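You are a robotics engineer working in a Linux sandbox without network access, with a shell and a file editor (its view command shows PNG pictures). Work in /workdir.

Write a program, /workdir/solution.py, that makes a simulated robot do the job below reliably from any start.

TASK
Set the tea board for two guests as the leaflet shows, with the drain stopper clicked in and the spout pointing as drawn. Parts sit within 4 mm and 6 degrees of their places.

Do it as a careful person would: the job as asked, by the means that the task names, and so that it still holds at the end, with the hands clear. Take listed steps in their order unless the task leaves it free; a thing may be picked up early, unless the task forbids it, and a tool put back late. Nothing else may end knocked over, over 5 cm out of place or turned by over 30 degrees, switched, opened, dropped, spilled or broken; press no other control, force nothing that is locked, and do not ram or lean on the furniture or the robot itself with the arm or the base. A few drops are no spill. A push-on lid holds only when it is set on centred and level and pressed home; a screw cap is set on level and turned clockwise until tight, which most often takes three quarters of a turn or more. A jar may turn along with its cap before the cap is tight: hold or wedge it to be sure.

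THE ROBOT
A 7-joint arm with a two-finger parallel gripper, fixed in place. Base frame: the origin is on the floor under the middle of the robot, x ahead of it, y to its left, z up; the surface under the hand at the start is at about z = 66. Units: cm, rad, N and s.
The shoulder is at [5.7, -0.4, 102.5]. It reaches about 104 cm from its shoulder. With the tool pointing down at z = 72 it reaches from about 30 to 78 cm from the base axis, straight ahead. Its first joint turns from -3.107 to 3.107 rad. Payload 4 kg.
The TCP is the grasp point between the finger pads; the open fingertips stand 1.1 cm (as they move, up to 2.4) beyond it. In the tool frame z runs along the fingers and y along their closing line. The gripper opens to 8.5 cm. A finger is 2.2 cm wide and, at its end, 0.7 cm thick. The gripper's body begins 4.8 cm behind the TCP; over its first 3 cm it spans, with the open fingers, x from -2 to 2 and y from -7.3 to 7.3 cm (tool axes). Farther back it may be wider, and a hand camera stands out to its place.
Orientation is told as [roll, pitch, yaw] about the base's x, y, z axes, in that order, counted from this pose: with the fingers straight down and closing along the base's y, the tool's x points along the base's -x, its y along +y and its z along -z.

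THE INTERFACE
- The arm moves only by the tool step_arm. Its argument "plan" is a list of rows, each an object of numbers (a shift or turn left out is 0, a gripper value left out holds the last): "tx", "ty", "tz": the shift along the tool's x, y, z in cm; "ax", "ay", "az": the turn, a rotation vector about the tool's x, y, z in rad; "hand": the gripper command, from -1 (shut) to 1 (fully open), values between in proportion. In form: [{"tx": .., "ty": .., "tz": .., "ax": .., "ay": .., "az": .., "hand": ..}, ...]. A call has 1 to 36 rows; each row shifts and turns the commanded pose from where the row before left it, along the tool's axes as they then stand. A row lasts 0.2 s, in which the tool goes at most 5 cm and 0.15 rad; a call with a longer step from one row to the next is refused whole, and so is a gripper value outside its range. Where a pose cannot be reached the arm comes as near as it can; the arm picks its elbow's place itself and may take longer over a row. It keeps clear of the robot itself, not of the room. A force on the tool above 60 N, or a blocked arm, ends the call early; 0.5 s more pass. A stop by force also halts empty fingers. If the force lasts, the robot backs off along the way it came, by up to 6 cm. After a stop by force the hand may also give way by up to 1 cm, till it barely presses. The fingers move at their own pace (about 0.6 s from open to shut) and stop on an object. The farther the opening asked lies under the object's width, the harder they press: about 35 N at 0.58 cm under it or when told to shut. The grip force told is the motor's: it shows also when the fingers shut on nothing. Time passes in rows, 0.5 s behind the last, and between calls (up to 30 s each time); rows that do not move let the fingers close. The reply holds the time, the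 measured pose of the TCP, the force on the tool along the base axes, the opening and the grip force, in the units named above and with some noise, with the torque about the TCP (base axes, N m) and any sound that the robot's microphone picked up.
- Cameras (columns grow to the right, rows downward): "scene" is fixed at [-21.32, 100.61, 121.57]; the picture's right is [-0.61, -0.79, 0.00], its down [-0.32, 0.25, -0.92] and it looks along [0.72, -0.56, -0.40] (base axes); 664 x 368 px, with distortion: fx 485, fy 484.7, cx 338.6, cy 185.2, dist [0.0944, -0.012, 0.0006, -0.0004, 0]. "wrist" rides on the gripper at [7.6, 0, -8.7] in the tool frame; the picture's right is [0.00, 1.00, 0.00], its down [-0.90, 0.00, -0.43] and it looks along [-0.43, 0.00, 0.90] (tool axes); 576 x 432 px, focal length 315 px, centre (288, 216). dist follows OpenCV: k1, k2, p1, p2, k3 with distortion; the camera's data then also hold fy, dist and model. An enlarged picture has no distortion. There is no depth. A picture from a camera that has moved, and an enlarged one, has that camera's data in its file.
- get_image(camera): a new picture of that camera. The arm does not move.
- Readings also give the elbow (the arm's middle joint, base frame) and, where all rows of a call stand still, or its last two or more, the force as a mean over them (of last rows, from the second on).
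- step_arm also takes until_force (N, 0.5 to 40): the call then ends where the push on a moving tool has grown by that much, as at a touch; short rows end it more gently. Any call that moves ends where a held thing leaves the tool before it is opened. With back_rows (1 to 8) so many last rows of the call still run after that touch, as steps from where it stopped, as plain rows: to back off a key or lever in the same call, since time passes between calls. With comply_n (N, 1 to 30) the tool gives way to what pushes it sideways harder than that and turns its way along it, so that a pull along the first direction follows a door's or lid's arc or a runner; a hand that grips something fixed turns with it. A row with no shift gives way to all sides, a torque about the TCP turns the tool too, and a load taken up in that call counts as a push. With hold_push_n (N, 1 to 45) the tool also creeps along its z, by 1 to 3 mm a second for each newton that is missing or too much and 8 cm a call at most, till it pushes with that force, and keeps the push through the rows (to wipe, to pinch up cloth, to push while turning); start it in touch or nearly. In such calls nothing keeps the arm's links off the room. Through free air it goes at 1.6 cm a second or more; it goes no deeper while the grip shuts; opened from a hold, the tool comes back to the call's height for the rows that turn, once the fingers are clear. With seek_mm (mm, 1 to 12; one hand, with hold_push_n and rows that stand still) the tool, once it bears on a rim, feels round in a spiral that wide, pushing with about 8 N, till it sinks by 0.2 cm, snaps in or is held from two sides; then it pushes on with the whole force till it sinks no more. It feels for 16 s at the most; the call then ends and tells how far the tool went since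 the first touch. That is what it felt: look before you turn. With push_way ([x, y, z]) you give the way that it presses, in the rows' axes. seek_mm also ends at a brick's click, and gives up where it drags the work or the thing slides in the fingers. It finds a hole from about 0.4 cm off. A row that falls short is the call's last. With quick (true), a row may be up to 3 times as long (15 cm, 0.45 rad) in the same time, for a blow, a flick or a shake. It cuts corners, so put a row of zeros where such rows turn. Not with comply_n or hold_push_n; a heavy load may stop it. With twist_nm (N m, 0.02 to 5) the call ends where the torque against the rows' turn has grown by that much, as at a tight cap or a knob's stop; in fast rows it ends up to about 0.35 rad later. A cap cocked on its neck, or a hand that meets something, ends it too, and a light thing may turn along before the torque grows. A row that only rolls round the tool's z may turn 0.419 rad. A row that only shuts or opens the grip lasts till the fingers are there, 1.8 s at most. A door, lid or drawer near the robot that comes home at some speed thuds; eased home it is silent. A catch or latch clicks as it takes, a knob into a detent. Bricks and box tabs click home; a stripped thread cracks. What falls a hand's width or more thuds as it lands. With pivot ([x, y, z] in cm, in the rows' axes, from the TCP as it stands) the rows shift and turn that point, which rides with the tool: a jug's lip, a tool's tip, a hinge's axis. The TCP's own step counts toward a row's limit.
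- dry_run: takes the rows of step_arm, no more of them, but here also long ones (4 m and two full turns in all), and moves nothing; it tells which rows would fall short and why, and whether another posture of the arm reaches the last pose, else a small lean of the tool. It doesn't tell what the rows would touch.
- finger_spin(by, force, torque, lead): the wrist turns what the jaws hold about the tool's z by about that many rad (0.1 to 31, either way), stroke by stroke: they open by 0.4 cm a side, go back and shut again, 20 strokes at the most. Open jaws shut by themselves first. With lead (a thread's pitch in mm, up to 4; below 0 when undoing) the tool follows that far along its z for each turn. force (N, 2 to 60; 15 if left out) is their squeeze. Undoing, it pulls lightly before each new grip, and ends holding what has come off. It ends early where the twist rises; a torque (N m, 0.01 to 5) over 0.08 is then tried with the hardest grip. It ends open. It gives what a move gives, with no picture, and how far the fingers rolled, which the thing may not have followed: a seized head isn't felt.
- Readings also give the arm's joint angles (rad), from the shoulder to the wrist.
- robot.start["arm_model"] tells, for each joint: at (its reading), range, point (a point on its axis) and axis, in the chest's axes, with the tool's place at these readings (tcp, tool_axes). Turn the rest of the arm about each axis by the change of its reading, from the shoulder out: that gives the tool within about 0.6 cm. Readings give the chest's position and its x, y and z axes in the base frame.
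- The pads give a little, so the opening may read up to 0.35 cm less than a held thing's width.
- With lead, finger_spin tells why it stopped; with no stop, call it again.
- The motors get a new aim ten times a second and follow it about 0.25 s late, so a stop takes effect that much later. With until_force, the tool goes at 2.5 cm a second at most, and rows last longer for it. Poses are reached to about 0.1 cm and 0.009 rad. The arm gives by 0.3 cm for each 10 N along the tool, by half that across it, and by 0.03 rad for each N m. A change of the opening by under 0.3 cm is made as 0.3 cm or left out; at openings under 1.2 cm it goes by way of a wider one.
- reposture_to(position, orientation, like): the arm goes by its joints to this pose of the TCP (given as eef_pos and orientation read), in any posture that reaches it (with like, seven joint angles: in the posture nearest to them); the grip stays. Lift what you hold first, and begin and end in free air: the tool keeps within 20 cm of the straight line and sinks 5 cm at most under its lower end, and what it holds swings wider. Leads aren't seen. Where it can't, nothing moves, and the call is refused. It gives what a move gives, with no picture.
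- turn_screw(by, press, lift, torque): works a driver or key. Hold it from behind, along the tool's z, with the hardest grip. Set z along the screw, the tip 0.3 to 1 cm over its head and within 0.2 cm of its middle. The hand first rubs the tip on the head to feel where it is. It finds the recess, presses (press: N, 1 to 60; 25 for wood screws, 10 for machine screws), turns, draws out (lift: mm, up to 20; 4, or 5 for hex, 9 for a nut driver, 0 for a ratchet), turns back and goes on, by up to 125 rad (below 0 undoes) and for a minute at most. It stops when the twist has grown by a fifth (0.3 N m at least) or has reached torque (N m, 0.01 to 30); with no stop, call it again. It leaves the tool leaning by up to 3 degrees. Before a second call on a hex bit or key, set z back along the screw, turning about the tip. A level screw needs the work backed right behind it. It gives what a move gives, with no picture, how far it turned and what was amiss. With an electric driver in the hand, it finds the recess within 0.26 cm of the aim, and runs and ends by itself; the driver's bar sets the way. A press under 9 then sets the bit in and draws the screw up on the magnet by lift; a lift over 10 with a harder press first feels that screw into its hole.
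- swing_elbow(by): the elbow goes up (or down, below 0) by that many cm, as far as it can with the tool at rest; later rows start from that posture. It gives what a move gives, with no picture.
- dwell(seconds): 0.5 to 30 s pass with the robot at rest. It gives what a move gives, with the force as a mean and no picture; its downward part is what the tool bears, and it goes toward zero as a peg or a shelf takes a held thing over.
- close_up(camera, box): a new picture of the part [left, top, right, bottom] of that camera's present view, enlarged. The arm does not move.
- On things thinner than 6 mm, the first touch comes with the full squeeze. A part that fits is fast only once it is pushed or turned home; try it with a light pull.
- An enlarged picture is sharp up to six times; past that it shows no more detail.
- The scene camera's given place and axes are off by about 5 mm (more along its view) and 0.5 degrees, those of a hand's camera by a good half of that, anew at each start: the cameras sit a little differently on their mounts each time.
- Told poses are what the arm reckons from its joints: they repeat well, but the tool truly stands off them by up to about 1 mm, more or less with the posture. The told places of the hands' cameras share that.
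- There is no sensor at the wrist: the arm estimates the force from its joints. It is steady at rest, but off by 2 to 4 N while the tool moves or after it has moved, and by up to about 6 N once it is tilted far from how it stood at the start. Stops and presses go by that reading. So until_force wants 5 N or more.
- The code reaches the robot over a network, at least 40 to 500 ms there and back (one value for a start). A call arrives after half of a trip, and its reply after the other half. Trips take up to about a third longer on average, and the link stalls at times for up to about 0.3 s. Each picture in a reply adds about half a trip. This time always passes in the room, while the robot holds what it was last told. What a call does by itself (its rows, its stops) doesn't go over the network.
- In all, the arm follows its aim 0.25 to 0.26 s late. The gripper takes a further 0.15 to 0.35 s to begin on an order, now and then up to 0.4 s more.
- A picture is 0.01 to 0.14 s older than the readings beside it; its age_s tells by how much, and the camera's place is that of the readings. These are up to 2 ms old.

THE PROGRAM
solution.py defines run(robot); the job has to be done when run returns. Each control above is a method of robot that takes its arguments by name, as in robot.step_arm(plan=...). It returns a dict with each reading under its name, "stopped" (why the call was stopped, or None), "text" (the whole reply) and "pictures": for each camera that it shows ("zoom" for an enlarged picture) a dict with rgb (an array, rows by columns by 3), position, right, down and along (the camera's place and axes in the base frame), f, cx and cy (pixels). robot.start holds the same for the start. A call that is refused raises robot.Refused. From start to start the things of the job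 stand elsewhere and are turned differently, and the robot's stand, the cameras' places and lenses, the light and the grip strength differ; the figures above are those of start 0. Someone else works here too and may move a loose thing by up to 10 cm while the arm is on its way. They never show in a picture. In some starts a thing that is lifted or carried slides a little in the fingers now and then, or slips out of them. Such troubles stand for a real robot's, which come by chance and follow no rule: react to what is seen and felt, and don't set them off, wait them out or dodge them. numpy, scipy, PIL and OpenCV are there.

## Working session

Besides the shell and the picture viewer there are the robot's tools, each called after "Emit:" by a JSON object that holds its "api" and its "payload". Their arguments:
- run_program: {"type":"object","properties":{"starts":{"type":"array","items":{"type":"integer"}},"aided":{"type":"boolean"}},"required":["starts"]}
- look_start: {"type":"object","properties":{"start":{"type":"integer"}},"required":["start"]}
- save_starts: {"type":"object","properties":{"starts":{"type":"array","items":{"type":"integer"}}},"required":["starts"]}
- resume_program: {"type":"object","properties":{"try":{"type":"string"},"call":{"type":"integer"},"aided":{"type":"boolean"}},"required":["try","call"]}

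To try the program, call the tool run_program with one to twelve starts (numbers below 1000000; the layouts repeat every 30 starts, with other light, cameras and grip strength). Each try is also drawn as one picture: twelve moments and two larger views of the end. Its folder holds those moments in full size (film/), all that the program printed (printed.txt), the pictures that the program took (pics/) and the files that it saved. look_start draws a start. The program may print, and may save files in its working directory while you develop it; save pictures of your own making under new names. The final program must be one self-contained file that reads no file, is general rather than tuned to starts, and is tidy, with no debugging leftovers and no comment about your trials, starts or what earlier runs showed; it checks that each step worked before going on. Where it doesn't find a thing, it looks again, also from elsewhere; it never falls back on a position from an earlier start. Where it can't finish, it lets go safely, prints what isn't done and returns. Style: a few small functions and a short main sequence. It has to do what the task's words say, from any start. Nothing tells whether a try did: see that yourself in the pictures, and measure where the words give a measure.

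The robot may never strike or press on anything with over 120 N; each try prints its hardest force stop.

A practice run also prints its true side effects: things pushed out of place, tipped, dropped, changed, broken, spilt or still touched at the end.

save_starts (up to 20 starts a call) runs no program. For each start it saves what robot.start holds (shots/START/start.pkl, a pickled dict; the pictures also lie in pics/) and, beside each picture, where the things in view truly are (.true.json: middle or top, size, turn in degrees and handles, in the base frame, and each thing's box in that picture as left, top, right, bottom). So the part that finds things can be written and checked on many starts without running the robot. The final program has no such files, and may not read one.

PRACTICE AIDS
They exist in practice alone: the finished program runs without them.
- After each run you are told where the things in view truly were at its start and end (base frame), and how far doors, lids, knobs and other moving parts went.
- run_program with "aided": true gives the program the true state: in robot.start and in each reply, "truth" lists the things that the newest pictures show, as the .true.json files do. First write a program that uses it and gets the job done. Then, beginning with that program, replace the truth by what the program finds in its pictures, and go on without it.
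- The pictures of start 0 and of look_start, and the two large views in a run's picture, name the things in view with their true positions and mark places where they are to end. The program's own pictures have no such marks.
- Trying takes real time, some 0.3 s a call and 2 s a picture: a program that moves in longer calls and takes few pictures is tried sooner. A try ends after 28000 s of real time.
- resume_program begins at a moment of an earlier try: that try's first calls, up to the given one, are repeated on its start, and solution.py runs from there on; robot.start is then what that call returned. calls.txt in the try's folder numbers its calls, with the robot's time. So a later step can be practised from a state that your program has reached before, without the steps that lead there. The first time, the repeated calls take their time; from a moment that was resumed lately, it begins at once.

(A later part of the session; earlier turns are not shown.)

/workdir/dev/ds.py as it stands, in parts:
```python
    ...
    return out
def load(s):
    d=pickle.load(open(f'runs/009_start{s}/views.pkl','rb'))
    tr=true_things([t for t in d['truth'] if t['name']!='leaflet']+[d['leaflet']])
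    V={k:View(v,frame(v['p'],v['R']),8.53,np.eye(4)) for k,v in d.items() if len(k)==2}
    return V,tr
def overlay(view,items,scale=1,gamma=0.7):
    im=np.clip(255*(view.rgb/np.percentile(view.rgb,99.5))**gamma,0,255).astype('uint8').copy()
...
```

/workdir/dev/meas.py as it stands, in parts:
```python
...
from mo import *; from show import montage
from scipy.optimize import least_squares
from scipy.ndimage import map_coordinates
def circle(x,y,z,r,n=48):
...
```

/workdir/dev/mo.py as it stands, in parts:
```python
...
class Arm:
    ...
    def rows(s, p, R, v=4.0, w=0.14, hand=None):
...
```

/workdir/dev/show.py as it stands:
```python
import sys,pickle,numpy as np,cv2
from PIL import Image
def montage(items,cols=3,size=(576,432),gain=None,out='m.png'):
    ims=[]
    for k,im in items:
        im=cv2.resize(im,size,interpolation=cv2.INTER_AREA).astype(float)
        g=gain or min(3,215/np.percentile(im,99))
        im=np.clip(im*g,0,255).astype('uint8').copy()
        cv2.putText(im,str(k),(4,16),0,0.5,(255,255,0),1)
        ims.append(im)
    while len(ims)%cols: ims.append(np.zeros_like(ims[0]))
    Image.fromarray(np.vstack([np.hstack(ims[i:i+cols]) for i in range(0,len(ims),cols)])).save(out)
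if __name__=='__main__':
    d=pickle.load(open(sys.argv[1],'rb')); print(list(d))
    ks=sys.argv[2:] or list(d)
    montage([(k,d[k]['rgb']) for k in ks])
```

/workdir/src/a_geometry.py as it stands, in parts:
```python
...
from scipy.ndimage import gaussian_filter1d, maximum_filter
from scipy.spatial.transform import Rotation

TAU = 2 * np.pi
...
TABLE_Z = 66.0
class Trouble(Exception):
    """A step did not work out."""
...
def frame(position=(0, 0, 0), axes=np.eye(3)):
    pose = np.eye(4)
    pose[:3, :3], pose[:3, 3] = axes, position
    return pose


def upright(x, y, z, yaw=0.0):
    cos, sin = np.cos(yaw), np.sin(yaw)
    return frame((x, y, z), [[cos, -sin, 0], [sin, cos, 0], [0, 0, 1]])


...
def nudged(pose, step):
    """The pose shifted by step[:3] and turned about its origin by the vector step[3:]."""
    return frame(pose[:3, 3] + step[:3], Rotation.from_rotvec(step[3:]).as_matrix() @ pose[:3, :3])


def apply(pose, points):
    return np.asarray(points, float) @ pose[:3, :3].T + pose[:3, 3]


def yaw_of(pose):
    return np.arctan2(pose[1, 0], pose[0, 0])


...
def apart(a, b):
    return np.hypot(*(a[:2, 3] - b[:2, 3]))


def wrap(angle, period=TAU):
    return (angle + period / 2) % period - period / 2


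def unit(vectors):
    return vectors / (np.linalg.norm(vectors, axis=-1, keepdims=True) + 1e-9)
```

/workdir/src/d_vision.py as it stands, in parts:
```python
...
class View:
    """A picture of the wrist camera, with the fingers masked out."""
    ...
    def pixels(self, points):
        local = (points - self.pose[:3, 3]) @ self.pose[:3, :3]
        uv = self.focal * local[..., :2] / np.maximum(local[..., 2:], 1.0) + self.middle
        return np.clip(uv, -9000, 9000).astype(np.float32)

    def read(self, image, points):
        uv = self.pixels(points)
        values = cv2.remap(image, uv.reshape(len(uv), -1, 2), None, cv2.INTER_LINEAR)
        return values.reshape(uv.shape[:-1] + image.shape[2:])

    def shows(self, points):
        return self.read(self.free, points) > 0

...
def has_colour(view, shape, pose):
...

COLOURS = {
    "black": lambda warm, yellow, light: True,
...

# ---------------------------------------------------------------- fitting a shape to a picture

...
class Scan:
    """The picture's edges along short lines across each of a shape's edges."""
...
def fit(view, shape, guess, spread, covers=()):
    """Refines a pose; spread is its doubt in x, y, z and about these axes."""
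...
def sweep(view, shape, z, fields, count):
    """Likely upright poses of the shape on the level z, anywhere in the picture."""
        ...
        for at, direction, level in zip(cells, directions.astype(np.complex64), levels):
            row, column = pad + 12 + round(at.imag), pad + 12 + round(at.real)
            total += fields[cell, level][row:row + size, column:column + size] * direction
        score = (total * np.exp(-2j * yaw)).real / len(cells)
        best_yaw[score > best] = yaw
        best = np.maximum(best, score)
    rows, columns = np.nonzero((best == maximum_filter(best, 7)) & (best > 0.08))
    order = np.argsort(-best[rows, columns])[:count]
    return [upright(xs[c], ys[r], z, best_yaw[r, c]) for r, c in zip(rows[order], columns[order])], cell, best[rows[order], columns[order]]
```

View /workdir/m.png

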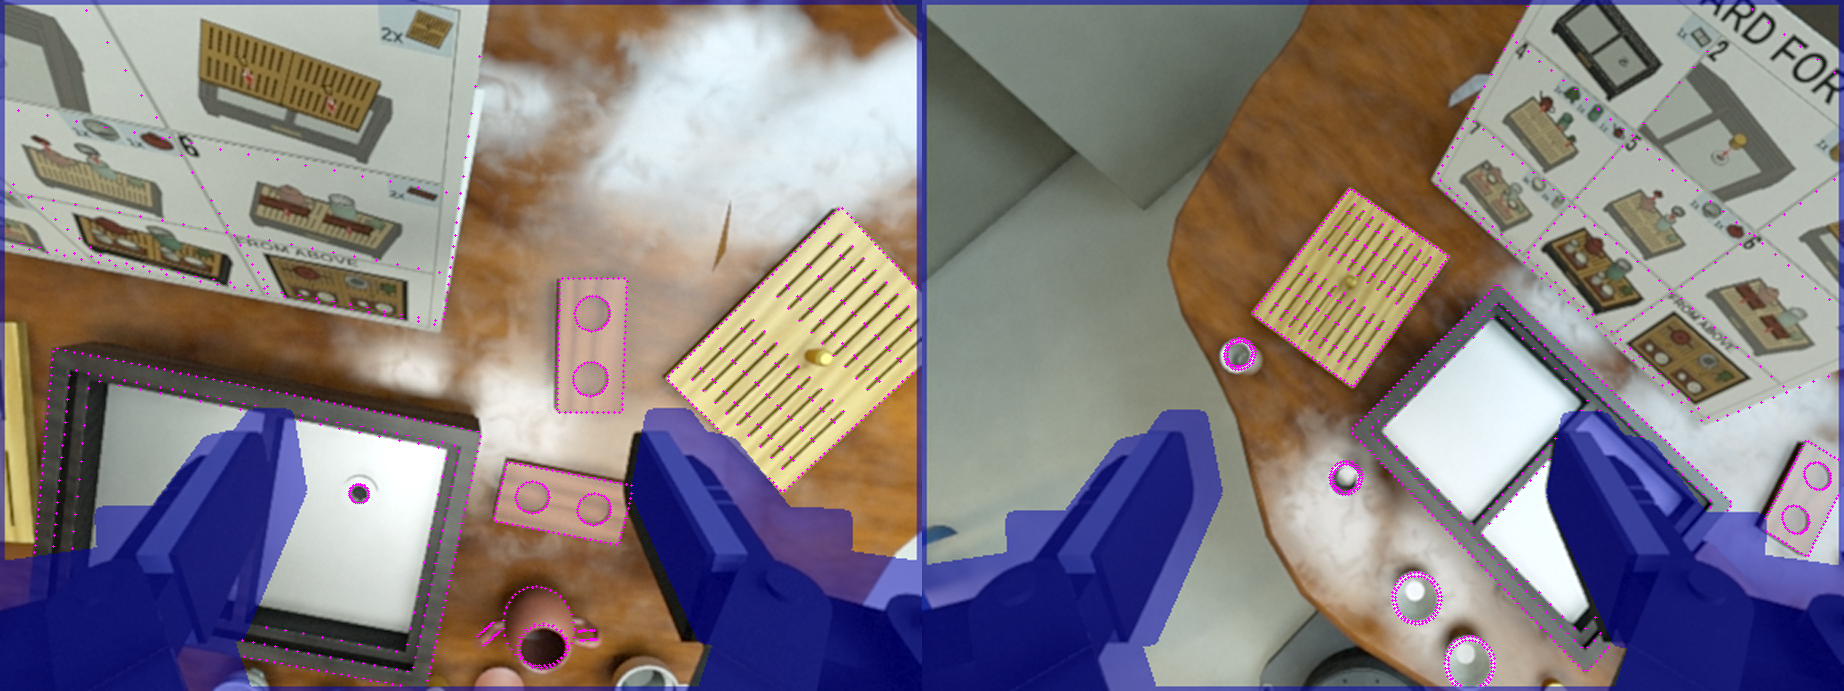

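```bash
cd /workdir; python3 - <<'E'
import re
s=open('src/d_vision.py').read()
a=s.index('COLOURS = {'); b=s.index('# ---------------------------------------------------------------- fitting')
s=s[:a]+'''COLOURS = {     # tests on log(red / green), log(green / blue) and log(green)
    "black": lambda warm, yellow, light: abs(warm) < 0.25 and yellow < 0.4 and light < 4.9,
    "white": lambda warm, yellow, light: -0.19 < warm < 0.09 and yellow < 0.33 and light > 3.8,
    "yellow": lambda warm, yellow, light: -0.08 < warm < 0.28 and yellow > 0.18 and light > 4.2,
    "green": lambda warm, yellow, light: warm < -0.09 and yellow - 2 * warm > 0.42,
    "red": lambda warm, yellow, light: warm > 0.2 and yellow < warm + 0.05,
    "wood": lambda warm, yellow, light: warm > -0.03 and yellow < warm + 0.2,
}


'''+s[b:]
s=s.replace(", cell, best[rows[order], columns[order]]",", cell")
s+='''def detect(view, kind, z, fields):
    """Fits of the things of this kind that stand on the level z, best first."""
    shape, fits = SHAPES[kind], []
    guesses, cell = sweep(view, shape, z, fields, 8)
    for guess in guesses:
        if not has_colour(view, shape, guess):
            continue
        spread = (cell, cell, 0.08, 0, 0, 1.3 * cell / shape.radius * (shape.period > 0))
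        turns = (0, np.pi) if shape.period == TAU else (0,)
        fits.append(max((fit(view, shape, guess @ upright(0, 0, 0, turn), spread) for turn in turns),
                        key=lambda one: one.support))
    return sorted(fits, key=lambda one: -one.support)


def calibrate(views, board):
    """The camera's true seat on its mount and the board's pose, from views of the board."""
    pairs = []
    for view in views:
        seen = fit(view, SHAPES["board"], board, (0.4, 0.4, 0.3, 0.005, 0.005, 0.01))
        if seen.support > 0.65 and seen.in_view > 0.5:
            scan = Scan(view, SHAPES["board"].edges, seen.pose, 0.1)
            offset, weight = scan.pairs(np.zeros(scan.count))
            rays = apply(np.linalg.inv(view.pose), scan.points + offset[:, None] * scan.normal)
            planes = scan.normal @ view.pose[:3, :3]
            planes = unit(planes - unit(rays) * (planes * unit(rays)).sum(1, keepdims=True))
            pairs.append((view.told, apply(np.linalg.inv(seen.pose), scan.points), planes * weight[:, None]))
    if len(pairs) < 3:
        raise Trouble("the board was not seen well enough to check the camera")
    start = upright(*board[:2, 3], TABLE_Z, yaw_of(board))
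    doubt = np.array([0.3, 0.3, 0.3, 0.005, 0.005, 0.005, 5, 5, 0.04, 1])

    def poses(x):
        return nudged(np.eye(4), x[:6]), nudged(start, np.r_[x[6:9], 0, 0, x[9]])

    def misses(x):
        mount, pose = poses(x)
        return np.concatenate([(apply(np.linalg.inv(told @ mount) @ pose, points) * planes).sum(1) / 0.3
                               for told, points, planes in pairs] + [x / doubt])

    return poses(least_squares(misses, np.zeros(10), x_scale=doubt).x)


'''
open('src/d_vision.py','w').write(s)
s=open('src/a_geometry.py').read()
s=s.replace("from scipy.spatial","from scipy.optimize import least_squares\nfrom scipy.spatial")
open('src/a_geometry.py','w').write(s)
s=open('dev/ds.py').read()
s=s.replace("def load(s):","def load(s,cal=False):").replace("    return V,tr\n","""    if cal:
        m,b=calibrate([V[k] for k in ('c0','c1','c2','s5','s7','s4')],tr[0][1])
        print(s,'mount',m[:3,3].round(2),Rotation.from_matrix(m[:3,:3]).as_rotvec().round(4),'board',(b[:3,3]-tr[0][1][:3,3]).round(2),round(wrap(yaw_of(b)-yaw_of(tr[0][1])),4))
        V={k:View(v,frame(v['p'],v['R']),8.53,m) for k,v in d.items() if len(k)==2}
    return V,tr
""")
open('dev/ds.py','w').write(s)
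E
cat > dev/t_det.py <<'E'
from ds import *
import collections
from multiprocessing import Pool
def job(s):
    cv2.setNumThreads(1)
    V,tr=load(s,True); R=[]; t0=time.time()
    for name,v in V.items():
        fields={}
        for k,sh in SHAPES.items():
            fs=detect(v,k,66.,fields); mine=[p for kk,p in tr if kk==k]
            hit=set()
            for f in fs:
                j=int(np.argmin([apart(f.pose,p) for p in mine])); e=apart(f.pose,mine[j]); dy=abs(wrap(yaw_of(f.pose)-yaw_of(mine[j]),sh.period)) if sh.period else 0
                ok=e<0.6 and dy<0.15
                if ok: hit.add(j)
                near=min(tr,key=lambda t:apart(t[1],f.pose))
                R.append((k,'T' if ok else 'F',f.support,f.in_view,e,s,name,near[0],round(apart(near[1],f.pose),1),dy))
            for j,p in enumerate(mine):
                vis=v.shows(apply(p,sh.edges[:,:3])).mean()
                if j not in hit and vis>0.85: R.append((k,'M',0,vis,0,s,name,v.pixels(p[:3,3]).round(),0,0))
    print('time/view',(time.time()-t0)/len(V))
    return R
if __name__=='__main__':
    R=sum(Pool(2).map(job,range(10)),[])
    np.set_printoptions(precision=2,suppress=True,linewidth=200)
    for k in SHAPES:
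        T=[r for r in R if r[0]==k and r[1]=='T' and r[3]>0.6]; F=sorted([r for r in R if r[0]==k and r[1]=='F' and r[3]>0.6],key=lambda r:-r[2]); M=[r for r in R if r[0]==k and r[1]=='M']
        print(k,len(T),'sup',np.percentile([r[2] for r in T],[0,5,50]),'err',np.percentile([r[4] for r in T],[50,90,100]),'miss',len(M),[(r[5],r[6],*map(int,r[7])) for r in M[:5]])
        print('     F',[(round(float(r[2]),2),r[5],r[6],r[7],float(r[8])) for r in F[:5]])
E
export OMP_NUM_THREADS=1 OPENBLAS_NUM_THREADS=1; python3 dev/t_det.py
```

```text
0 mount [ 0.26  0.1  -0.11] [ 0.0047  0.0004 -0.0031] board [-0.06  0.1  -0.01] -0.001
time/view 2.760558227698008
1 mount [-0.13  0.08  0.31] [ 0.002   0.0008 -0.0033] board [ 0.1  -0.05 -0.01] 0.0016
time/view 2.999689777692159
6 mount [-0.1   0.26 -0.25] [ 0.0031  0.0005 -0.0032] board [-0.06 -0.11 -0.03] 0.002
time/view 3.018956998984019
7 mount [ 0.1   0.01 -0.44] [ 0.0061  0.0035 -0.0009] board [-0.01  0.02 -0.03] 0.0032
time/view 3.041513760884603
8 mount [ 0.04 -0.03 -0.15] [0.0011 0.003  0.0008] board [ 0.06 -0.16 -0.01] -0.0015
time/view 3.0785840153694153
9 mount [-0.13  0.01  0.49] [ 0.0027 -0.0043  0.0017] board [-0.04  0.07 -0.01] 0.0084
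time/view 3.0034338235855103
2 mount [ 0.32  0.17 -0.07] [0.0028 0.0036 0.001 ] board [ 0.   -0.03 -0.03] -0.0006
time/view 2.7144806186358132
3 mount [-0.07  0.5  -0.65] [-0.0036 -0.0018 -0.0001] board [ 0.01  0.   -0.02] 0.0009
time/view 3.018204987049103
4 mount [-0.04  0.06 -0.83] [0.0035 0.0018 0.0018] board [ 0.02  0.06 -0.01] 0.0004
time/view 3.1590638359387717
5 mount [ 0.22 -0.04  0.04] [0.0001 0.0055 0.0005] board [0.01 0.03 0.  ] -0.0006
time/view 3.0802708069483438
board 60 sup [0.83 0.86 0.91] err [0.09 0.17 0.29] miss 0 []
     F [(0.96, 2, 's8', 'board', 0.1), (0.95, 5, 's8', 'board', 0.0), (0.93, 5, 's4', 'board', 0.0), (0.75, 4, 's8', 'board', 1.2), (0.64, 4, 'c2', 'board', 14.3)]
leaflet 18 sup [0.56 0.61 0.7 ] err [0.28 0.47 0.58] miss 0 []
     F [(0.64, 0, 's8', 'leaflet', 3.9), (0.64, 7, 's5', 'wide cup', 6.4), (0.64, 9, 'c2', 'leaflet', 11.7), (0.63, 9, 'c2', 'leaflet', 9.2), (0.62, 4, 's8', 'leaflet', 1.9)]
stopper 74 sup [0.76 0.91 0.96] err [0.1  0.21 0.28] miss 2 [(3, 's4', 230, 397), (3, 's5', 343, 395)]
     F [(0.86, 3, 's7', 'leaflet', 21.5), (0.85, 8, 's7', 'coaster', 12.6), (0.84, 1, 'c2', 'leaflet', 10.4), (0.83, 2, 's5', 'coaster', 2.7), (0.81, 8, 'c2', 'coaster', 12.6)]
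grate 61 sup [0.83 0.87 0.93] err [0.1  0.22 0.29] miss 0 []
     F [(0.74, 9, 's5', 'grate', 2.8), (0.73, 5, 's8', 'grate', 4.0), (0.72, 9, 's5', 'grate', 4.3), (0.71, 9, 's4', 'grate', 4.2), (0.7, 9, 's7', 'grate', 2.8)]
teapot 37 sup [0.66 0.67 0.76] err [0.14 0.3  0.31] miss 11 [(0, 's8', 241, 288), (1, 's2', 166, 161), (1, 's5', 405, 375), (2, 's4', 293, 363), (3, 's2', 171, 149)]
     F [(0.89, 0, 's8', 'teapot', 0.3), (0.85, 6, 's2', 'teapot', 0.2), (0.82, 5, 's2', 'teapot', 0.2), (0.81, 6, 's5', 'teapot', 0.1), (0.78, 3, 's2', 'teapot', 0.1)]
lid 71 sup [0.69 0.72 0.86] err [0.17 0.32 0.46] miss 1 [(3, 's8', 329, 242)]
     F [(0.79, 9, 's5', 'teapot', 4.4), (0.79, 0, 's2', 'teapot', 3.1), (0.78, 5, 's3', 'lid', 4.4), (0.78, 8, 'c1', 'teapot', 3.7), (0.78, 3, 's4', 'teapot', 3.1)]
pitcher 49 sup [0.62 0.66 0.8 ] err [0.12 0.23 0.42] miss 0 []
     F [(0.48, 9, 's3', 'pitcher', 3.7), (0.48, 3, 's3', 'pitcher', 2.5), (0.46, 2, 's3', 'pitcher', 3.0), (0.46, 1, 's3', 'pitcher', 2.8), (0.36, 1, 's6', 'tall cup', 12.4)]
sieve 50 sup [0.41 0.49 0.7 ] err [0.19 0.29 0.37] miss 0 []
     F [(0.79, 5, 's8', 'wide cup', 0.2), (0.78, 2, 's8', 'wide cup', 0.1), (0.77, 5, 's8', 'wide cup', 0.2), (0.77, 4, 's8', 'wide cup', 0.3), (0.77, 4, 's7', 'wide cup', 0.3)]
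tortoise 36 sup [0.66 0.72 0.81] err [0.11 0.21 0.32] miss 3 [(1, 's3', 275, 314), (3, 'c2', 262, 409), (6, 's3', 232, 309)]
     F [(0.81, 7, 'c1', 'tortoise', 0.2), (0.78, 6, 's3', 'tortoise', 0.2), (0.73, 1, 's3', 'tortoise', 0.1), (0.73, 9, 'c1', 'tortoise', 0.2), (0.68, 8, 's7', 'leaflet', 26.5)]
coaster 134 sup [0.75 0.79 0.88] err [0.09 0.2  0.48] miss 0 []
     F [(0.79, 8, 's8', 'leaflet', 28.8), (0.78, 9, 'c0', 'leaflet', 6.1), (0.77, 0, 's8', 'leaflet', 27.3), (0.75, 0, 's7', 'leaflet', 5.9), (0.74, 3, 'c0', 'leaflet', 4.8)]
tall cup 121 sup [0.44 0.66 0.78] err [0.11 0.23 0.5 ] miss 0 []
     F [(0.8, 6, 's8', 'sieve', 0.3), (0.75, 4, 's8', 'sieve', 1.0), (0.74, 7, 's8', 'sieve', 1.1), (0.73, 2, 's8', 'sieve', 2.1), (0.72, 5, 's8', 'leaflet', 33.7)]
wide cup 165 sup [0.58 0.66 0.81] err [0.11 0.2  0.47] miss 0 []
     F [(0.75, 0, 's3', 'sieve', 0.6), (0.74, 7, 's0', 'sieve', 1.0), (0.73, 8, 's8', 'sieve', 0.6), (0.72, 6, 'c1', 'sieve', 0.7), (0.72, 1, 's4', 'sieve', 0.7)]
```

```bash
cd /workdir && ls -la . src dev && cat src/a_geometry.py src/b_shapes.py
```

```text
.:
total 11176
drwxr-xr-x  8 agent agent    4096 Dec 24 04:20 .
drwxr-xr-x 22 root  root     4096 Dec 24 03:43 ..
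drwxr-xr-x  2 agent agent    4096 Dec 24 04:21 dev
-rw-r--r--  1 agent agent 3578859 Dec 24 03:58 leaf.png
-rw-r--r--  1 agent agent 1718304 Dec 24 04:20 m.png
-rw-r--r--  1 agent agent 3187036 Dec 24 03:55 m0.png
-rw-r--r--  1 agent agent 1189309 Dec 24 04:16 m1.png
-rw-r--r--  1 agent agent  874055 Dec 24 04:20 ms4.png
-rw-r--r--  1 agent agent  838502 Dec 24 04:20 ms7.png
-rw-r--r--  1 agent agent     748 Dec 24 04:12 par.pkl
drwxr-xr-x  2 agent agent    4096 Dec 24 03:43 pics
drwxr-xr-x 19 agent agent    4096 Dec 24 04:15 runs
drwxr-xr-x 22 agent agent    4096 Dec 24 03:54 shots
-rw-r--r--  1 agent agent    4910 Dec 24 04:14 solution.py
drwxr-xr-x  2 agent agent    4096 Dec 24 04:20 src
drwxr-xr-x  3 agent agent    4096 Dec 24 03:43 start0

dev:
total 52
drwxr-xr-x 2 agent agent 4096 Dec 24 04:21 .
drwxr-xr-x 8 agent agent 4096 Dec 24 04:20 ..
-rw-r--r-- 1 agent agent 1911 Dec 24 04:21 ds.py
-rw-r--r-- 1 agent agent 1879 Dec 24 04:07 m_board.py
-rw-r--r-- 1 agent agent 4434 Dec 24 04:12 m_board2.py
-rw-r--r-- 1 agent agent 1088 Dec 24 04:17 m_plan.py
-rw-r--r-- 1 agent agent 1143 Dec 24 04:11 m_side.py
-rw-r--r-- 1 agent agent 3281 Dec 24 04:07 meas.py
-rw-r--r-- 1 agent agent 3170 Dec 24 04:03 mo.py
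-rw-r--r-- 1 agent agent  730 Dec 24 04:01 show.py
-rw-r--r-- 1 agent agent 1653 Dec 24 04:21 t_det.py
-rw-r--r-- 1 agent agent 1195 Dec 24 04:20 t_fit.py

src:
total 40
drwxr-xr-x 2 agent agent  4096 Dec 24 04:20 .
drwxr-xr-x 8 agent agent  4096 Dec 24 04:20 ..
-rw-r--r-- 1 agent agent  1724 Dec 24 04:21 a_geometry.py
-rw-r--r-- 1 agent agent  6038 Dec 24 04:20 b_shapes.py
-rw-r--r-- 1 agent agent  1905 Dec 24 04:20 c_hand.py
-rw-r--r-- 1 agent agent 12680 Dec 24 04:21 d_vision.py
"""Sets the tea board for two guests as its leaflet shows.

Every thing has an edge model that is fitted to pictures of the wrist camera. Each part is
looked at, gripped, measured in the hand, set down and looked at again. Units: cm, rad, N.
"""
from dataclasses import dataclass, field

import cv2
import numpy as np
from scipy.ndimage import gaussian_filter1d, maximum_filter
from scipy.optimize import least_squares
from scipy.spatial.transform import Rotation

TAU = 2 * np.pi
UP = np.array([0.0, 0.0, 1.0])
TABLE_Z = 66.0


class Trouble(Exception):
    """A step did not work out."""


# ---------------------------------------------------------------- poses (4 x 4 matrices)

def frame(position=(0, 0, 0), axes=np.eye(3)):
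    pose = np.eye(4)
    pose[:3, :3], pose[:3, 3] = axes, position
    return pose


def upright(x, y, z, yaw=0.0):
    cos, sin = np.cos(yaw), np.sin(yaw)
    return frame((x, y, z), [[cos, -sin, 0], [sin, cos, 0], [0, 0, 1]])


def shifted(pose, by):
    return frame(pose[:3, 3] + by, pose[:3, :3])


def nudged(pose, step):
    """The pose shifted by step[:3] and turned about its origin by the vector step[3:]."""
    return frame(pose[:3, 3] + step[:3], Rotation.from_rotvec(step[3:]).as_matrix() @ pose[:3, :3])


def apply(pose, points):
    return np.asarray(points, float) @ pose[:3, :3].T + pose[:3, 3]


def yaw_of(pose):
    return np.arctan2(pose[1, 0], pose[0, 0])


def lean_of(pose):
    return np.arccos(min(1.0, pose[2, 2]))


def apart(a, b):
    return np.hypot(*(a[:2, 3] - b[:2, 3]))


def wrap(angle, period=TAU):
    return (angle + period / 2) % period - period / 2


def unit(vectors):
    return vectors / (np.linalg.norm(vectors, axis=-1, keepdims=True) + 1e-9)


# ---------------------------------------------------------------- shapes
# An edge is a row of point, tangent and offset. The offset carries the point from the core
# of a rounded body out to its outline. A solid is a rounded box standing on the thing's
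# base: middle x, y, half sizes x, y, corner radius, top.

def ring(radius, z, x=0.0, y=0.0, count=32, offset=0.0):
    a = np.arange(count) * TAU / count
    cos, sin, one = np.cos(a), np.sin(a), np.ones(count)
    return np.c_[x + radius * cos, y + radius * sin, z * one, -sin, cos, 0 * one, offset * one]


def line(start, end, count, offset=0.0):
    start, end = np.array(start, float), np.array(end, float)
    share = (np.arange(count)[:, None] + 0.5) / count
    tail = np.tile([*unit(end - start), offset], (count, 1))
    return np.hstack([start + share * (end - start), tail])


def rod(start, end, radius, count):
    return np.vstack([line(start, end, count, radius), line(start, end, count, -radius)])


def outline(corners, z, spacing):
    sides = zip(corners, corners[1:] + corners[:1])
    return np.vstack([line((*a, z), (*b, z), max(1, round(np.hypot(*np.subtract(a, b)) / spacing)))
                      for a, b in sides])


def oblong(x, y, z, spacing):
    return outline([(-x, -y), (x, -y), (x, y), (-x, y)], z, spacing)


def hexagon(x, y, z):
    return outline([(0, -y), (x, -y / 2), (x, y / 2), (0, y), (-x, y / 2), (-x, -y / 2)], z, 0.35)


def grate_slots():
    edges = []
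    for x in 1.4 * np.arange(-4, 5):
        for side in (-1, 1):
            edges += [line((x + dx, side * 1.3, 0.9), (x + dx, side * 8.1, 0.9), 3) for dx in (-0.175, 0.175)]
            edges += [line((x - 0.1, side * y, 0.9), (x + 0.1, side * y, 0.9), 1) for y in (1.3, 8.1)]
    return np.vstack(edges)


def sheet(x, up):
    """A point of the leaflet's leaning sheet, from the middle of its lower edge."""
    return x, 0.454 * up, 0.891 * up


@dataclass
class Grip:
    width: float            # between the pads
    height: float           # of the gripped spot above the part's base
    lowest: float           # that a fingertip may come above the part's base
    turns: tuple = ()       # allowed yaws of the hand on the part, each also reversed; () is any
    max_tilt: float = 0.7


@dataclass
class Shape:
    edges: list
    period: float           # of its yaw symmetry; 0 is round
    colour: str
    spots: np.ndarray       # where that colour shows
    solids: list
    grip: Grip = None

    def __post_init__(self):
        self.edges = np.vstack(self.edges)
        self.spots = self.spots[:, :3]
        self.solids = np.array(self.solids, float)
        self.radius = np.hypot(self.edges[:, 0], self.edges[:, 1]).max()
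        self.height = self.solids[:, 5].max()


DRAIN = (7.5, 3.0)
SHAPES = {
    "board": Shape(
        [oblong(16, 11, 5.5, 0.6), oblong(14.65, 9.63, 5.5, 0.9), oblong(13.85, 8.84, 4.55, 1.5),
         line((-0.5, -8, 4.55), (-0.5, 8, 4.55), 16), line((0.5, -8, 4.55), (0.5, 8, 4.55), 16),
         ring(0.8, 2.6, *DRAIN)],
        TAU, "black", oblong(15.3, 10.3, 5.5, 3),
        [(0, 9.9, 16, 1.1, 0, 5.5), (0, -9.9, 16, 1.1, 0, 5.5), (14.9, 0, 1.1, 11, 0, 5.5),
         (-14.9, 0, 1.1, 11, 0, 5.5), (0, 0, 0.5, 9, 0, 4.6), (0, 0, 16, 11, 0, 2.1)]),
    "leaflet": Shape(
        [line(sheet(-21, up), sheet(21, up), 30) for up in (0.2, 1.1, 9.7, 18.4, 29.7)]
        + [line(sheet(x, 1), sheet(x, 27), 20) for x in (-21, -6.7, 6.7, 21)],
        TAU, "white", np.array([sheet(x, up) for x in (-19.5, -8, -5, 5, 8, 19.5) for up in (2, 11)]),
        [(0, 9.7 + k * 0.75, 21, 9.7 - k * 0.75, 0, 2.95 * (k + 1)) for k in range(9)]),
    "stopper": Shape(
        [ring(1.17, 1.83, count=40), rod((0, 0, 0.6), (0, 0, 1.7), 1.18, 3)],
        0, "yellow", ring(0.6, 1.9, count=8), [(0, 0, 0, 0, 1.2, 1.9)], Grip(2.37, 1.35, 0.65)),
    "grate": Shape(
        [oblong(7.25, 9.5, 0.9, 0.5), grate_slots()],
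        np.pi, "yellow", oblong(6.6, 8.8, 0.9, 2), [(0, 0, 7.25, 9.5, 0, 0.9), (0, 0, 0, 0, 0.7, 2.8)],
        Grip(1.38, 2.1, 1.15, max_tilt=0.97)),
    "teapot": Shape(
        [ring(1.89, 5.0), ring(2.04, 5.0, count=16), ring(0.3, 2.5, count=40, offset=2.72),
         rod((-3.5, 0, 2.7), (-5.1, 0, 4.6), 0.42, 10), rod((3.2, 0, 3.7), (4.7, 0, 3.5), 0.33, 10)],
        TAU, "red", ring(2.45, 4.2, count=16),
        [(0, 0, 0, 0, 3.0, 5.0), (-4, 0, 1.2, 0, 0.45, 5.1), (4, 0, 1.1, 0, 0.35, 4.0)],
        Grip(6.0, 2.5, 1.4, (0, 0.3, -0.3, 0.6, -0.6))),
    "lid": Shape(
        [ring(2.25, 0.68, count=48), ring(0.65, 2.6, count=12)],
        0, "red", ring(1.5, 1.3, count=12), [(0, 0, 0, 0, 2.25, 1.0), (0, 0, 0, 0, 1.3, 1.55), (0, 0, 0, 0, 0.65, 2.9)],
        Grip(1.3, 2.35, 1.7)),
    "pitcher": Shape(
        [ring(2.66, 6.5, count=40), ring(2.37, 6.6, count=40), rod((0, 0, 1), (0, 0, 3), 2.77, 4)],
        0, "green", ring(2.35, 6.6, count=16), [(0, 0, 0, 0, 2.8, 6.6)], Grip(5.5, 4.6, 3.4)),
    "sieve": Shape(
        [ring(2.8, 2.7, count=40), ring(2.6, 2.7, count=40), ring(2.08, 1.6, count=20)],
        0, "white", ring(2.0, 2.7, count=16), [(0, 0, 0, 0, 2.82, 2.7)], Grip(5.6, 2.25, 1.7)),
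    "tortoise": Shape(
        [hexagon(1.7, 2.25, 1.3), hexagon(1.14, 1.5, 2.1), hexagon(0.43, 0.58, 2.5),
         ring(0.1, 1.3, 0, -2.9, 16, 0.55)],
        TAU, "green", ring(1.0, 2.1, count=12), [(0, 0, 0.8, 1.2, 0.9, 2.5), (0, -2.85, 0, 0.2, 0.6, 1.9)],
        Grip(3.4, 1.1, 0.3, (np.pi / 2,))),
    "coaster": Shape(
        [oblong(5.5, 2.7, 1.3, 0.45), ring(1.41, 1.3, -2.7), ring(1.41, 1.3, 2.7)],
        np.pi, "wood", oblong(4.9, 2.1, 1.3, 1.5), [(0, 0, 5.5, 2.7, 0, 1.3)], Grip(5.4, 0.9, 0.2, (0,))),
    "tall cup": Shape(
        [ring(1.65, 5.1), ring(1.34, 5.2), rod((0, 0, 1.5), (0, 0, 4.5), 1.66, 4)],
        0, "white", ring(1.4, 5.2, count=16), [(0, 0, 0, 0, 1.67, 5.2)], Grip(3.3, 4.0, 2.9)),
    "wide cup": Shape(
        [ring(2.49, 2.97, count=40), ring(2.18, 3.1, count=40)],
        0, "white", ring(1.9, 3.1, count=16), [(0, 0, 0, 0, 2.5, 3.1)], Grip(4.95, 2.5, 1.6)),
}
```

```bash
cd /workdir && cat src/c_hand.py src/d_vision.py
```

```text
# ---------------------------------------------------------------- the hand's body

CAMERA_PLACE = np.array([7.6, 0.0, -8.7])
FULL_OPENING = 8.5


def fingertip(opening):
    """How far the fingertips stand beyond the TCP; the fingers swing on parallel links."""
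    return np.sqrt(5.75 ** 2 - (opening / 2 - 0.57) ** 2) - 3.25


def finger_blocks(opening):
    """Convex blocks of both fingers: x range and the corners of the section in y, z."""
    y, z = opening / 2, fingertip(opening)
    knuckle = (6.2 + 0.085 * opening, -6.4 - 0.28 * opening)
    blocks = [((-1.1, 1.1), [(y, z), (y + 0.75, z), (y + 0.75, z - 3.8), (y, z - 3.8)]),
              ((-0.9, 0.9), [(y + 0.7, z - 0.5), (y + 1.45, z - 0.8), (y + 1.45, z - 4), (y + 0.7, z - 4)]),
              ((-1.95, 1.95), [(y + 0.2, z - 4), (y + 1.4, z - 4), (2.2, -7.8), (0.7, -7.8)]),
              ((-1.35, 1.35), [(y + 1.2, z - 4.2), (y + 3.1, z - 4.6), knuckle, (3.5, -9)])]
    return [(xs, np.array(corners) * (side, 1)) for xs, corners in blocks for side in (-1, 1)]


def block_points(xs, corners, spacing):
    rim = np.vstack([corners, outline([tuple(c) for c in corners], 0, spacing)[:, :2]])
    return np.vstack([np.c_[np.full(len(rim), x), rim]
                      for x in np.linspace(*xs, 1 + int(np.ceil((xs[1] - xs[0]) / spacing)))])


def hand_points(opening):
    """Points on the fingers, the gripper's body, the wrist and the cameras, in the tool frame."""
    boxes = [((-2, 2), 3.2, -4.8, -7), ((6.3, 10.3), 1.7, -6.9, -11), ((-5.7, -3.7), 1.7, -6.8, -11.5),
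             ((4, 7.9), 4.7, -12, -15.5)]
    points = [block_points(xs, corners, 1.2) for xs, corners in finger_blocks(opening)]
    points += [block_points(xs, [(-y, a), (y, a), (y, b), (-y, b)], 2.5) for xs, y, a, b in boxes]
    points += [ring(4.0 if z > -13 else 4.8, z, count=12)[:, :3] for z in np.arange(-7.5, -36, -3.5)]
    return np.vstack(points)


# ---------------------------------------------------------------- pictures

class View:
    """A picture of the wrist camera, with the fingers masked out."""

    def __init__(self, picture, hand, opening, mount):
        left, _, right = np.linalg.svd(np.c_[picture["right"], picture["down"], picture["along"]])
        self.told = frame(picture["position"], left @ right)
        self.pose = self.told @ mount
        self.focal, self.middle = picture["f"], np.array([picture["cx"], picture["cy"]]) - 0.5
        self.rgb = np.asarray(picture["rgb"], np.float32)
        self.tone = np.log(cv2.GaussianBlur(self.rgb, (0, 0), max(0.7, self.focal / 1100)) + 25)
        self.grain = np.median(np.linalg.norm(np.diff(self.tone, axis=1), axis=2))
        self.free = np.zeros(self.rgb.shape[:2], np.uint8)
        self.free[3:-3, 3:-3] = 1
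        for xs, corners in finger_blocks(opening):
            hull = cv2.convexHull(self.pixels(apply(hand, block_points(xs, corners, 9))).astype(np.int32))
            cv2.fillConvexPoly(self.free, hull, 0)
            cv2.polylines(self.free, [hull], True, 0, int(self.focal / 30))

    def pixels(self, points):
        local = (points - self.pose[:3, 3]) @ self.pose[:3, :3]
        uv = self.focal * local[..., :2] / np.maximum(local[..., 2:], 1.0) + self.middle
        return np.clip(uv, -9000, 9000).astype(np.float32)

    def read(self, image, points):
        uv = self.pixels(points)
        values = cv2.remap(image, uv.reshape(len(uv), -1, 2), None, cv2.INTER_LINEAR)
        return values.reshape(uv.shape[:-1] + image.shape[2:])

    def shows(self, points):
        return self.read(self.free, points) > 0

    def pixel_size(self, point):
        return np.linalg.norm(point - self.pose[:3, 3]) / self.focal


def has_colour(view, shape, pose):
    spots = apply(pose, shape.spots)
    spots = spots[view.shows(spots)]
    if len(spots) < 3:
        return False
    red, green, blue = np.log(view.read(view.rgb, spots) + 5).T
    warm, yellow, light = np.median([red - green, green - blue, green], axis=1)
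    return COLOURS[shape.colour](warm, yellow, light)


COLOURS = {     # tests on log(red / green), log(green / blue) and log(green)
    "black": lambda warm, yellow, light: abs(warm) < 0.25 and yellow < 0.4 and light < 4.9,
    "white": lambda warm, yellow, light: -0.19 < warm < 0.09 and yellow < 0.33 and light > 3.8,
    "yellow": lambda warm, yellow, light: -0.08 < warm < 0.28 and yellow > 0.18 and light > 4.2,
    "green": lambda warm, yellow, light: warm < -0.09 and yellow - 2 * warm > 0.42,
    "red": lambda warm, yellow, light: warm > 0.2 and yellow < warm + 0.05,
    "wood": lambda warm, yellow, light: warm > -0.03 and yellow < warm + 0.2,
}


# ---------------------------------------------------------------- fitting a shape to a picture

@dataclass
class Fit:
    pose: np.ndarray
    support: float          # share of the edges in view that were found, less what chance gives
    in_view: float          # share of the edges that are in view


class Scan:
    """The picture's edges along short lines across each of a shape's edges."""

    def __init__(self, view, edges, pose, span, covers=()):
        core, tangent = apply(pose, edges[:, :3]), edges[:, 3:6] @ pose[:3, :3].T
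        across = np.cross(tangent, unit(view.pose[:3, 3] - core))
        normal = unit(across)
        points = core + edges[:, 6:] * normal
        usable = view.shows(points) & (np.linalg.norm(across, axis=1) > 0.35) & ~covered(view, points, covers)
        self.in_view, self.count = usable.mean(), usable.sum()
        self.points, self.normal, tangent = points[usable], normal[usable], tangent[usable]
        self.slope = np.hstack([self.normal, np.cross(self.points - pose[:3, 3], self.normal)])
        self.fine = max(view.pixel_size(pose[:3, 3]), 0.035)
        self.step = self.fine / 2
        half = int(span / self.step) + 6
        self.offsets = self.step * np.arange(-half, half + 1)
        if self.count:
            self.find_peaks(view, tangent)

    def find_peaks(self, view, tangent):
        lines = self.points[:, None] + self.offsets[:, None] * self.normal[:, None]
        tone = sum(view.read(view.tone, lines + k * self.fine * tangent[:, None]) for k in (-1.3, 0, 1.3)) / 3
        rise = np.linalg.norm(gaussian_filter1d(tone, 0.9, axis=1, order=1), axis=2) * 2
        before, after = np.roll(rise, 1, 1), np.roll(rise, -1, 1)
        floor = 0.02 + 1.5 * view.grain
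        is_peak = (rise > before) & (rise >= after) & view.shows(lines)
        self.strength = is_peak * rise ** 4 / (rise ** 4 + floor ** 4)
        bend = np.minimum(before - 2 * rise + after, -1e-6)
        self.places = self.offsets + self.step * np.clip(0.5 * (before - after) / bend, -1, 1)

    def search(self, spread, rng):
        """The step of the pose, of about this spread, that lays most edges on peaks."""
        steps = np.zeros((1, 6))
        travel = np.sqrt(np.mean((self.slope ** 2) @ spread ** 2))
        rows = np.arange(self.count)
        for share in (1.0, 0.4, 0.15):
            blur = max(self.fine * 0.7, travel * share / 3) / self.step
            near = np.minimum(gaussian_filter1d(self.strength, blur, axis=1) * blur * 2.5, 1 + 0.1 * blur)
            tries = 1500 // len(steps)
            steps = np.vstack([steps, np.repeat(steps, tries, 0) + rng.normal(size=(tries * len(steps), 6)) * spread * share])
            index = np.rint((steps @ self.slope.T - self.offsets[0]) / self.step).astype(int)
            score = near[rows, np.clip(index, 0, len(self.offsets) - 1)].mean(1)
            score -= 0.004 * ((steps / (spread + 1e-9)) ** 2).sum(1)
            steps = steps[np.argsort(-score)[:25]]
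        return steps[0]

    def pairs(self, expected):
        """For each edge the offset of the peak that goes with it, and a weight."""
        weight = self.strength * np.exp(-0.5 * ((self.places - expected[:, None]) / self.fine) ** 2)
        rows, best = np.arange(self.count), weight.argmax(1)
        return self.places[rows, best], weight[rows, best]

    def support(self):
        found = [self.pairs(np.full(self.count, k * self.fine))[1].mean() for k in (0, -4, -3, 3, 4)]
        chance = 0.7 * np.mean(found[1:])
        return (found[0] - chance) / (1 - chance)


def fit(view, shape, guess, spread, covers=()):
    """Refines a pose; spread is its doubt in x, y, z and about these axes."""
    spread = np.array(spread, float)
    span = 2.5 * (spread[:3].max() + spread[3:].max() * shape.radius)
    scan = Scan(view, shape.edges, guess, span, covers)
    if scan.count < 12:
        return Fit(guess, 0.0, scan.in_view)
    step = scan.search(spread, np.random.default_rng(0))
    for _ in range(3):
        scan = Scan(view, shape.edges, nudged(guess, step), 0.1, covers)
        if scan.count < 12:
            return Fit(guess, 0.0, scan.in_view)
        more = np.zeros(6)
        for _ in range(3):
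            offset, weight = scan.pairs(scan.slope @ more)
            weighted = scan.slope.T * weight / (2 * scan.fine) ** 2
            prior = 1 / (spread + 1e-5) ** 2
            more = np.linalg.solve(weighted @ scan.slope + np.diag(prior), weighted @ offset - prior * step)
        step = step + more
    return Fit(nudged(guess, step), scan.support(), scan.in_view)


def covered(view, points, things):
    """Which of the points lie behind one of the things."""
    if not things:
        return np.zeros(len(points), bool)
    rays = points[:, None] + np.arange(0.3, 10, 0.4)[:, None] * unit(view.pose[:3, 3] - points)[:, None]
    return clearance(rays, things, floating=True).min(1) < 0


# ---------------------------------------------------------------- searching a picture

def plan_field(view, xs, ys, z):
    """Edge directions (doubled angles, as complex numbers) of the picture laid on a level plane."""
    fine_x, fine_y = (np.linspace(v[0], v[-1], 2 * len(v) - 1) for v in (xs, ys))
    points = np.stack([*np.meshgrid(fine_x, fine_y), np.full((len(fine_y), len(fine_x)), z)], -1)
    tone = view.read(view.tone, points)
    rise = cv2.Sobel(tone, -1, 1, 0) / 8 + 1j * cv2.Sobel(tone, -1, 0, 1) / 8
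    free = cv2.erode(view.read(view.free, points), np.ones((3, 3), np.uint8))
    doubled = (rise ** 2).sum(2) * free
    real, imag, power = (cv2.GaussianBlur(a, (0, 0), 1.0)[::2, ::2]
                         for a in (doubled.real, doubled.imag, np.abs(doubled)))
    around = cv2.GaussianBlur(np.sqrt(power), (0, 0), 3.0)
    return (real + 1j * imag) / (power + 0.7 * around ** 2 + (0.012 + view.grain) ** 2)


def sweep(view, shape, z, fields, count):
    """Likely upright poses of the shape on the level z, anywhere in the picture."""
    cell = 0.25 if shape.radius < 7 else 0.5 if shape.radius < 14 else 0.8
    eye, along = view.pose[:3, 3], view.pose[:3, 2]
    middle = eye + along * (z - eye[2]) / min(along[2], -0.5)
    half = int((0.9 * (eye[2] - z) * 315 / view.focal + 6) / cell)
    xs, ys = (middle[k] + cell * np.arange(-half, half + 1) for k in (0, 1))
    edges = shape.edges[np.abs(shape.edges[:, 5]) < 0.95]
    edges = edges[::max(1, len(edges) // 70)]
    normal = unit(np.cross(edges[:, 3:6], UP))
    points = edges[:, :3] + edges[:, 6:] * normal
    places, directions = points[:, 0] + 1j * points[:, 1], (normal[:, 0] - 1j * normal[:, 1]) ** 2
    levels = np.round(points[:, 2] / (2 * cell)) * 2 * cell + z
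    pad = int(22 / cell) if cell > 0.5 else int(13 / cell)
    for level in set(levels) - {key[1] for key in fields if key[0] == cell}:
        fields[cell, level] = np.pad(plan_field(view, xs, ys, level).astype(np.complex64), pad + 12)
    size = len(xs)
    best, best_yaw = np.full((size, size), -1.0, np.float32), np.zeros((size, size))
    turns = max(1, int(shape.period * shape.radius / (2.2 * cell)))
    for yaw in np.arange(turns) * shape.period / turns:
        cells, total = places * np.exp(1j * yaw) / cell, np.zeros((size, size), np.complex64)
        for at, direction, level in zip(cells, directions.astype(np.complex64), levels):
            row, column = pad + 12 + round(at.imag), pad + 12 + round(at.real)
            total += fields[cell, level][row:row + size, column:column + size] * direction
        score = (total * np.exp(-2j * yaw)).real / len(cells)
        best_yaw[score > best] = yaw
        best = np.maximum(best, score)
    rows, columns = np.nonzero((best == maximum_filter(best, 7)) & (best > 0.08))
    order = np.argsort(-best[rows, columns])[:count]
    return [upright(xs[c], ys[r], z, best_yaw[r, c]) for r, c in zip(rows[order], columns[order])], cell


def detect(view, kind, z, fields):
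    """Fits of the things of this kind that stand on the level z, best first."""
    shape, fits = SHAPES[kind], []
    guesses, cell = sweep(view, shape, z, fields, 8)
    for guess in guesses:
        if not has_colour(view, shape, guess):
            continue
        spread = (cell, cell, 0.08, 0, 0, 1.3 * cell / shape.radius * (shape.period > 0))
        turns = (0, np.pi) if shape.period == TAU else (0,)
        fits.append(max((fit(view, shape, guess @ upright(0, 0, 0, turn), spread) for turn in turns),
                        key=lambda one: one.support))
    return sorted(fits, key=lambda one: -one.support)


def calibrate(views, board):
    """The camera's true seat on its mount and the board's pose, from views of the board."""
    pairs = []
    for view in views:
        seen = fit(view, SHAPES["board"], board, (0.4, 0.4, 0.3, 0.005, 0.005, 0.01))
        if seen.support > 0.65 and seen.in_view > 0.5:
            scan = Scan(view, SHAPES["board"].edges, seen.pose, 0.1)
            offset, weight = scan.pairs(np.zeros(scan.count))
            rays = apply(np.linalg.inv(view.pose), scan.points + offset[:, None] * scan.normal)
            planes = scan.normal @ view.pose[:3, :3]
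            planes = unit(planes - unit(rays) * (planes * unit(rays)).sum(1, keepdims=True))
            pairs.append((view.told, apply(np.linalg.inv(seen.pose), scan.points), planes * weight[:, None]))
    if len(pairs) < 3:
        raise Trouble("the board was not seen well enough to check the camera")
    start = upright(*board[:2, 3], TABLE_Z, yaw_of(board))
    doubt = np.array([0.3, 0.3, 0.3, 0.005, 0.005, 0.005, 5, 5, 0.04, 1])

    def poses(x):
        return nudged(np.eye(4), x[:6]), nudged(start, np.r_[x[6:9], 0, 0, x[9]])

    def misses(x):
        mount, pose = poses(x)
        return np.concatenate([(apply(np.linalg.inv(told @ mount) @ pose, points) * planes).sum(1) / 0.3
                               for told, points, planes in pairs] + [x / doubt])

    return poses(least_squares(misses, np.zeros(10), x_scale=doubt).x)
```

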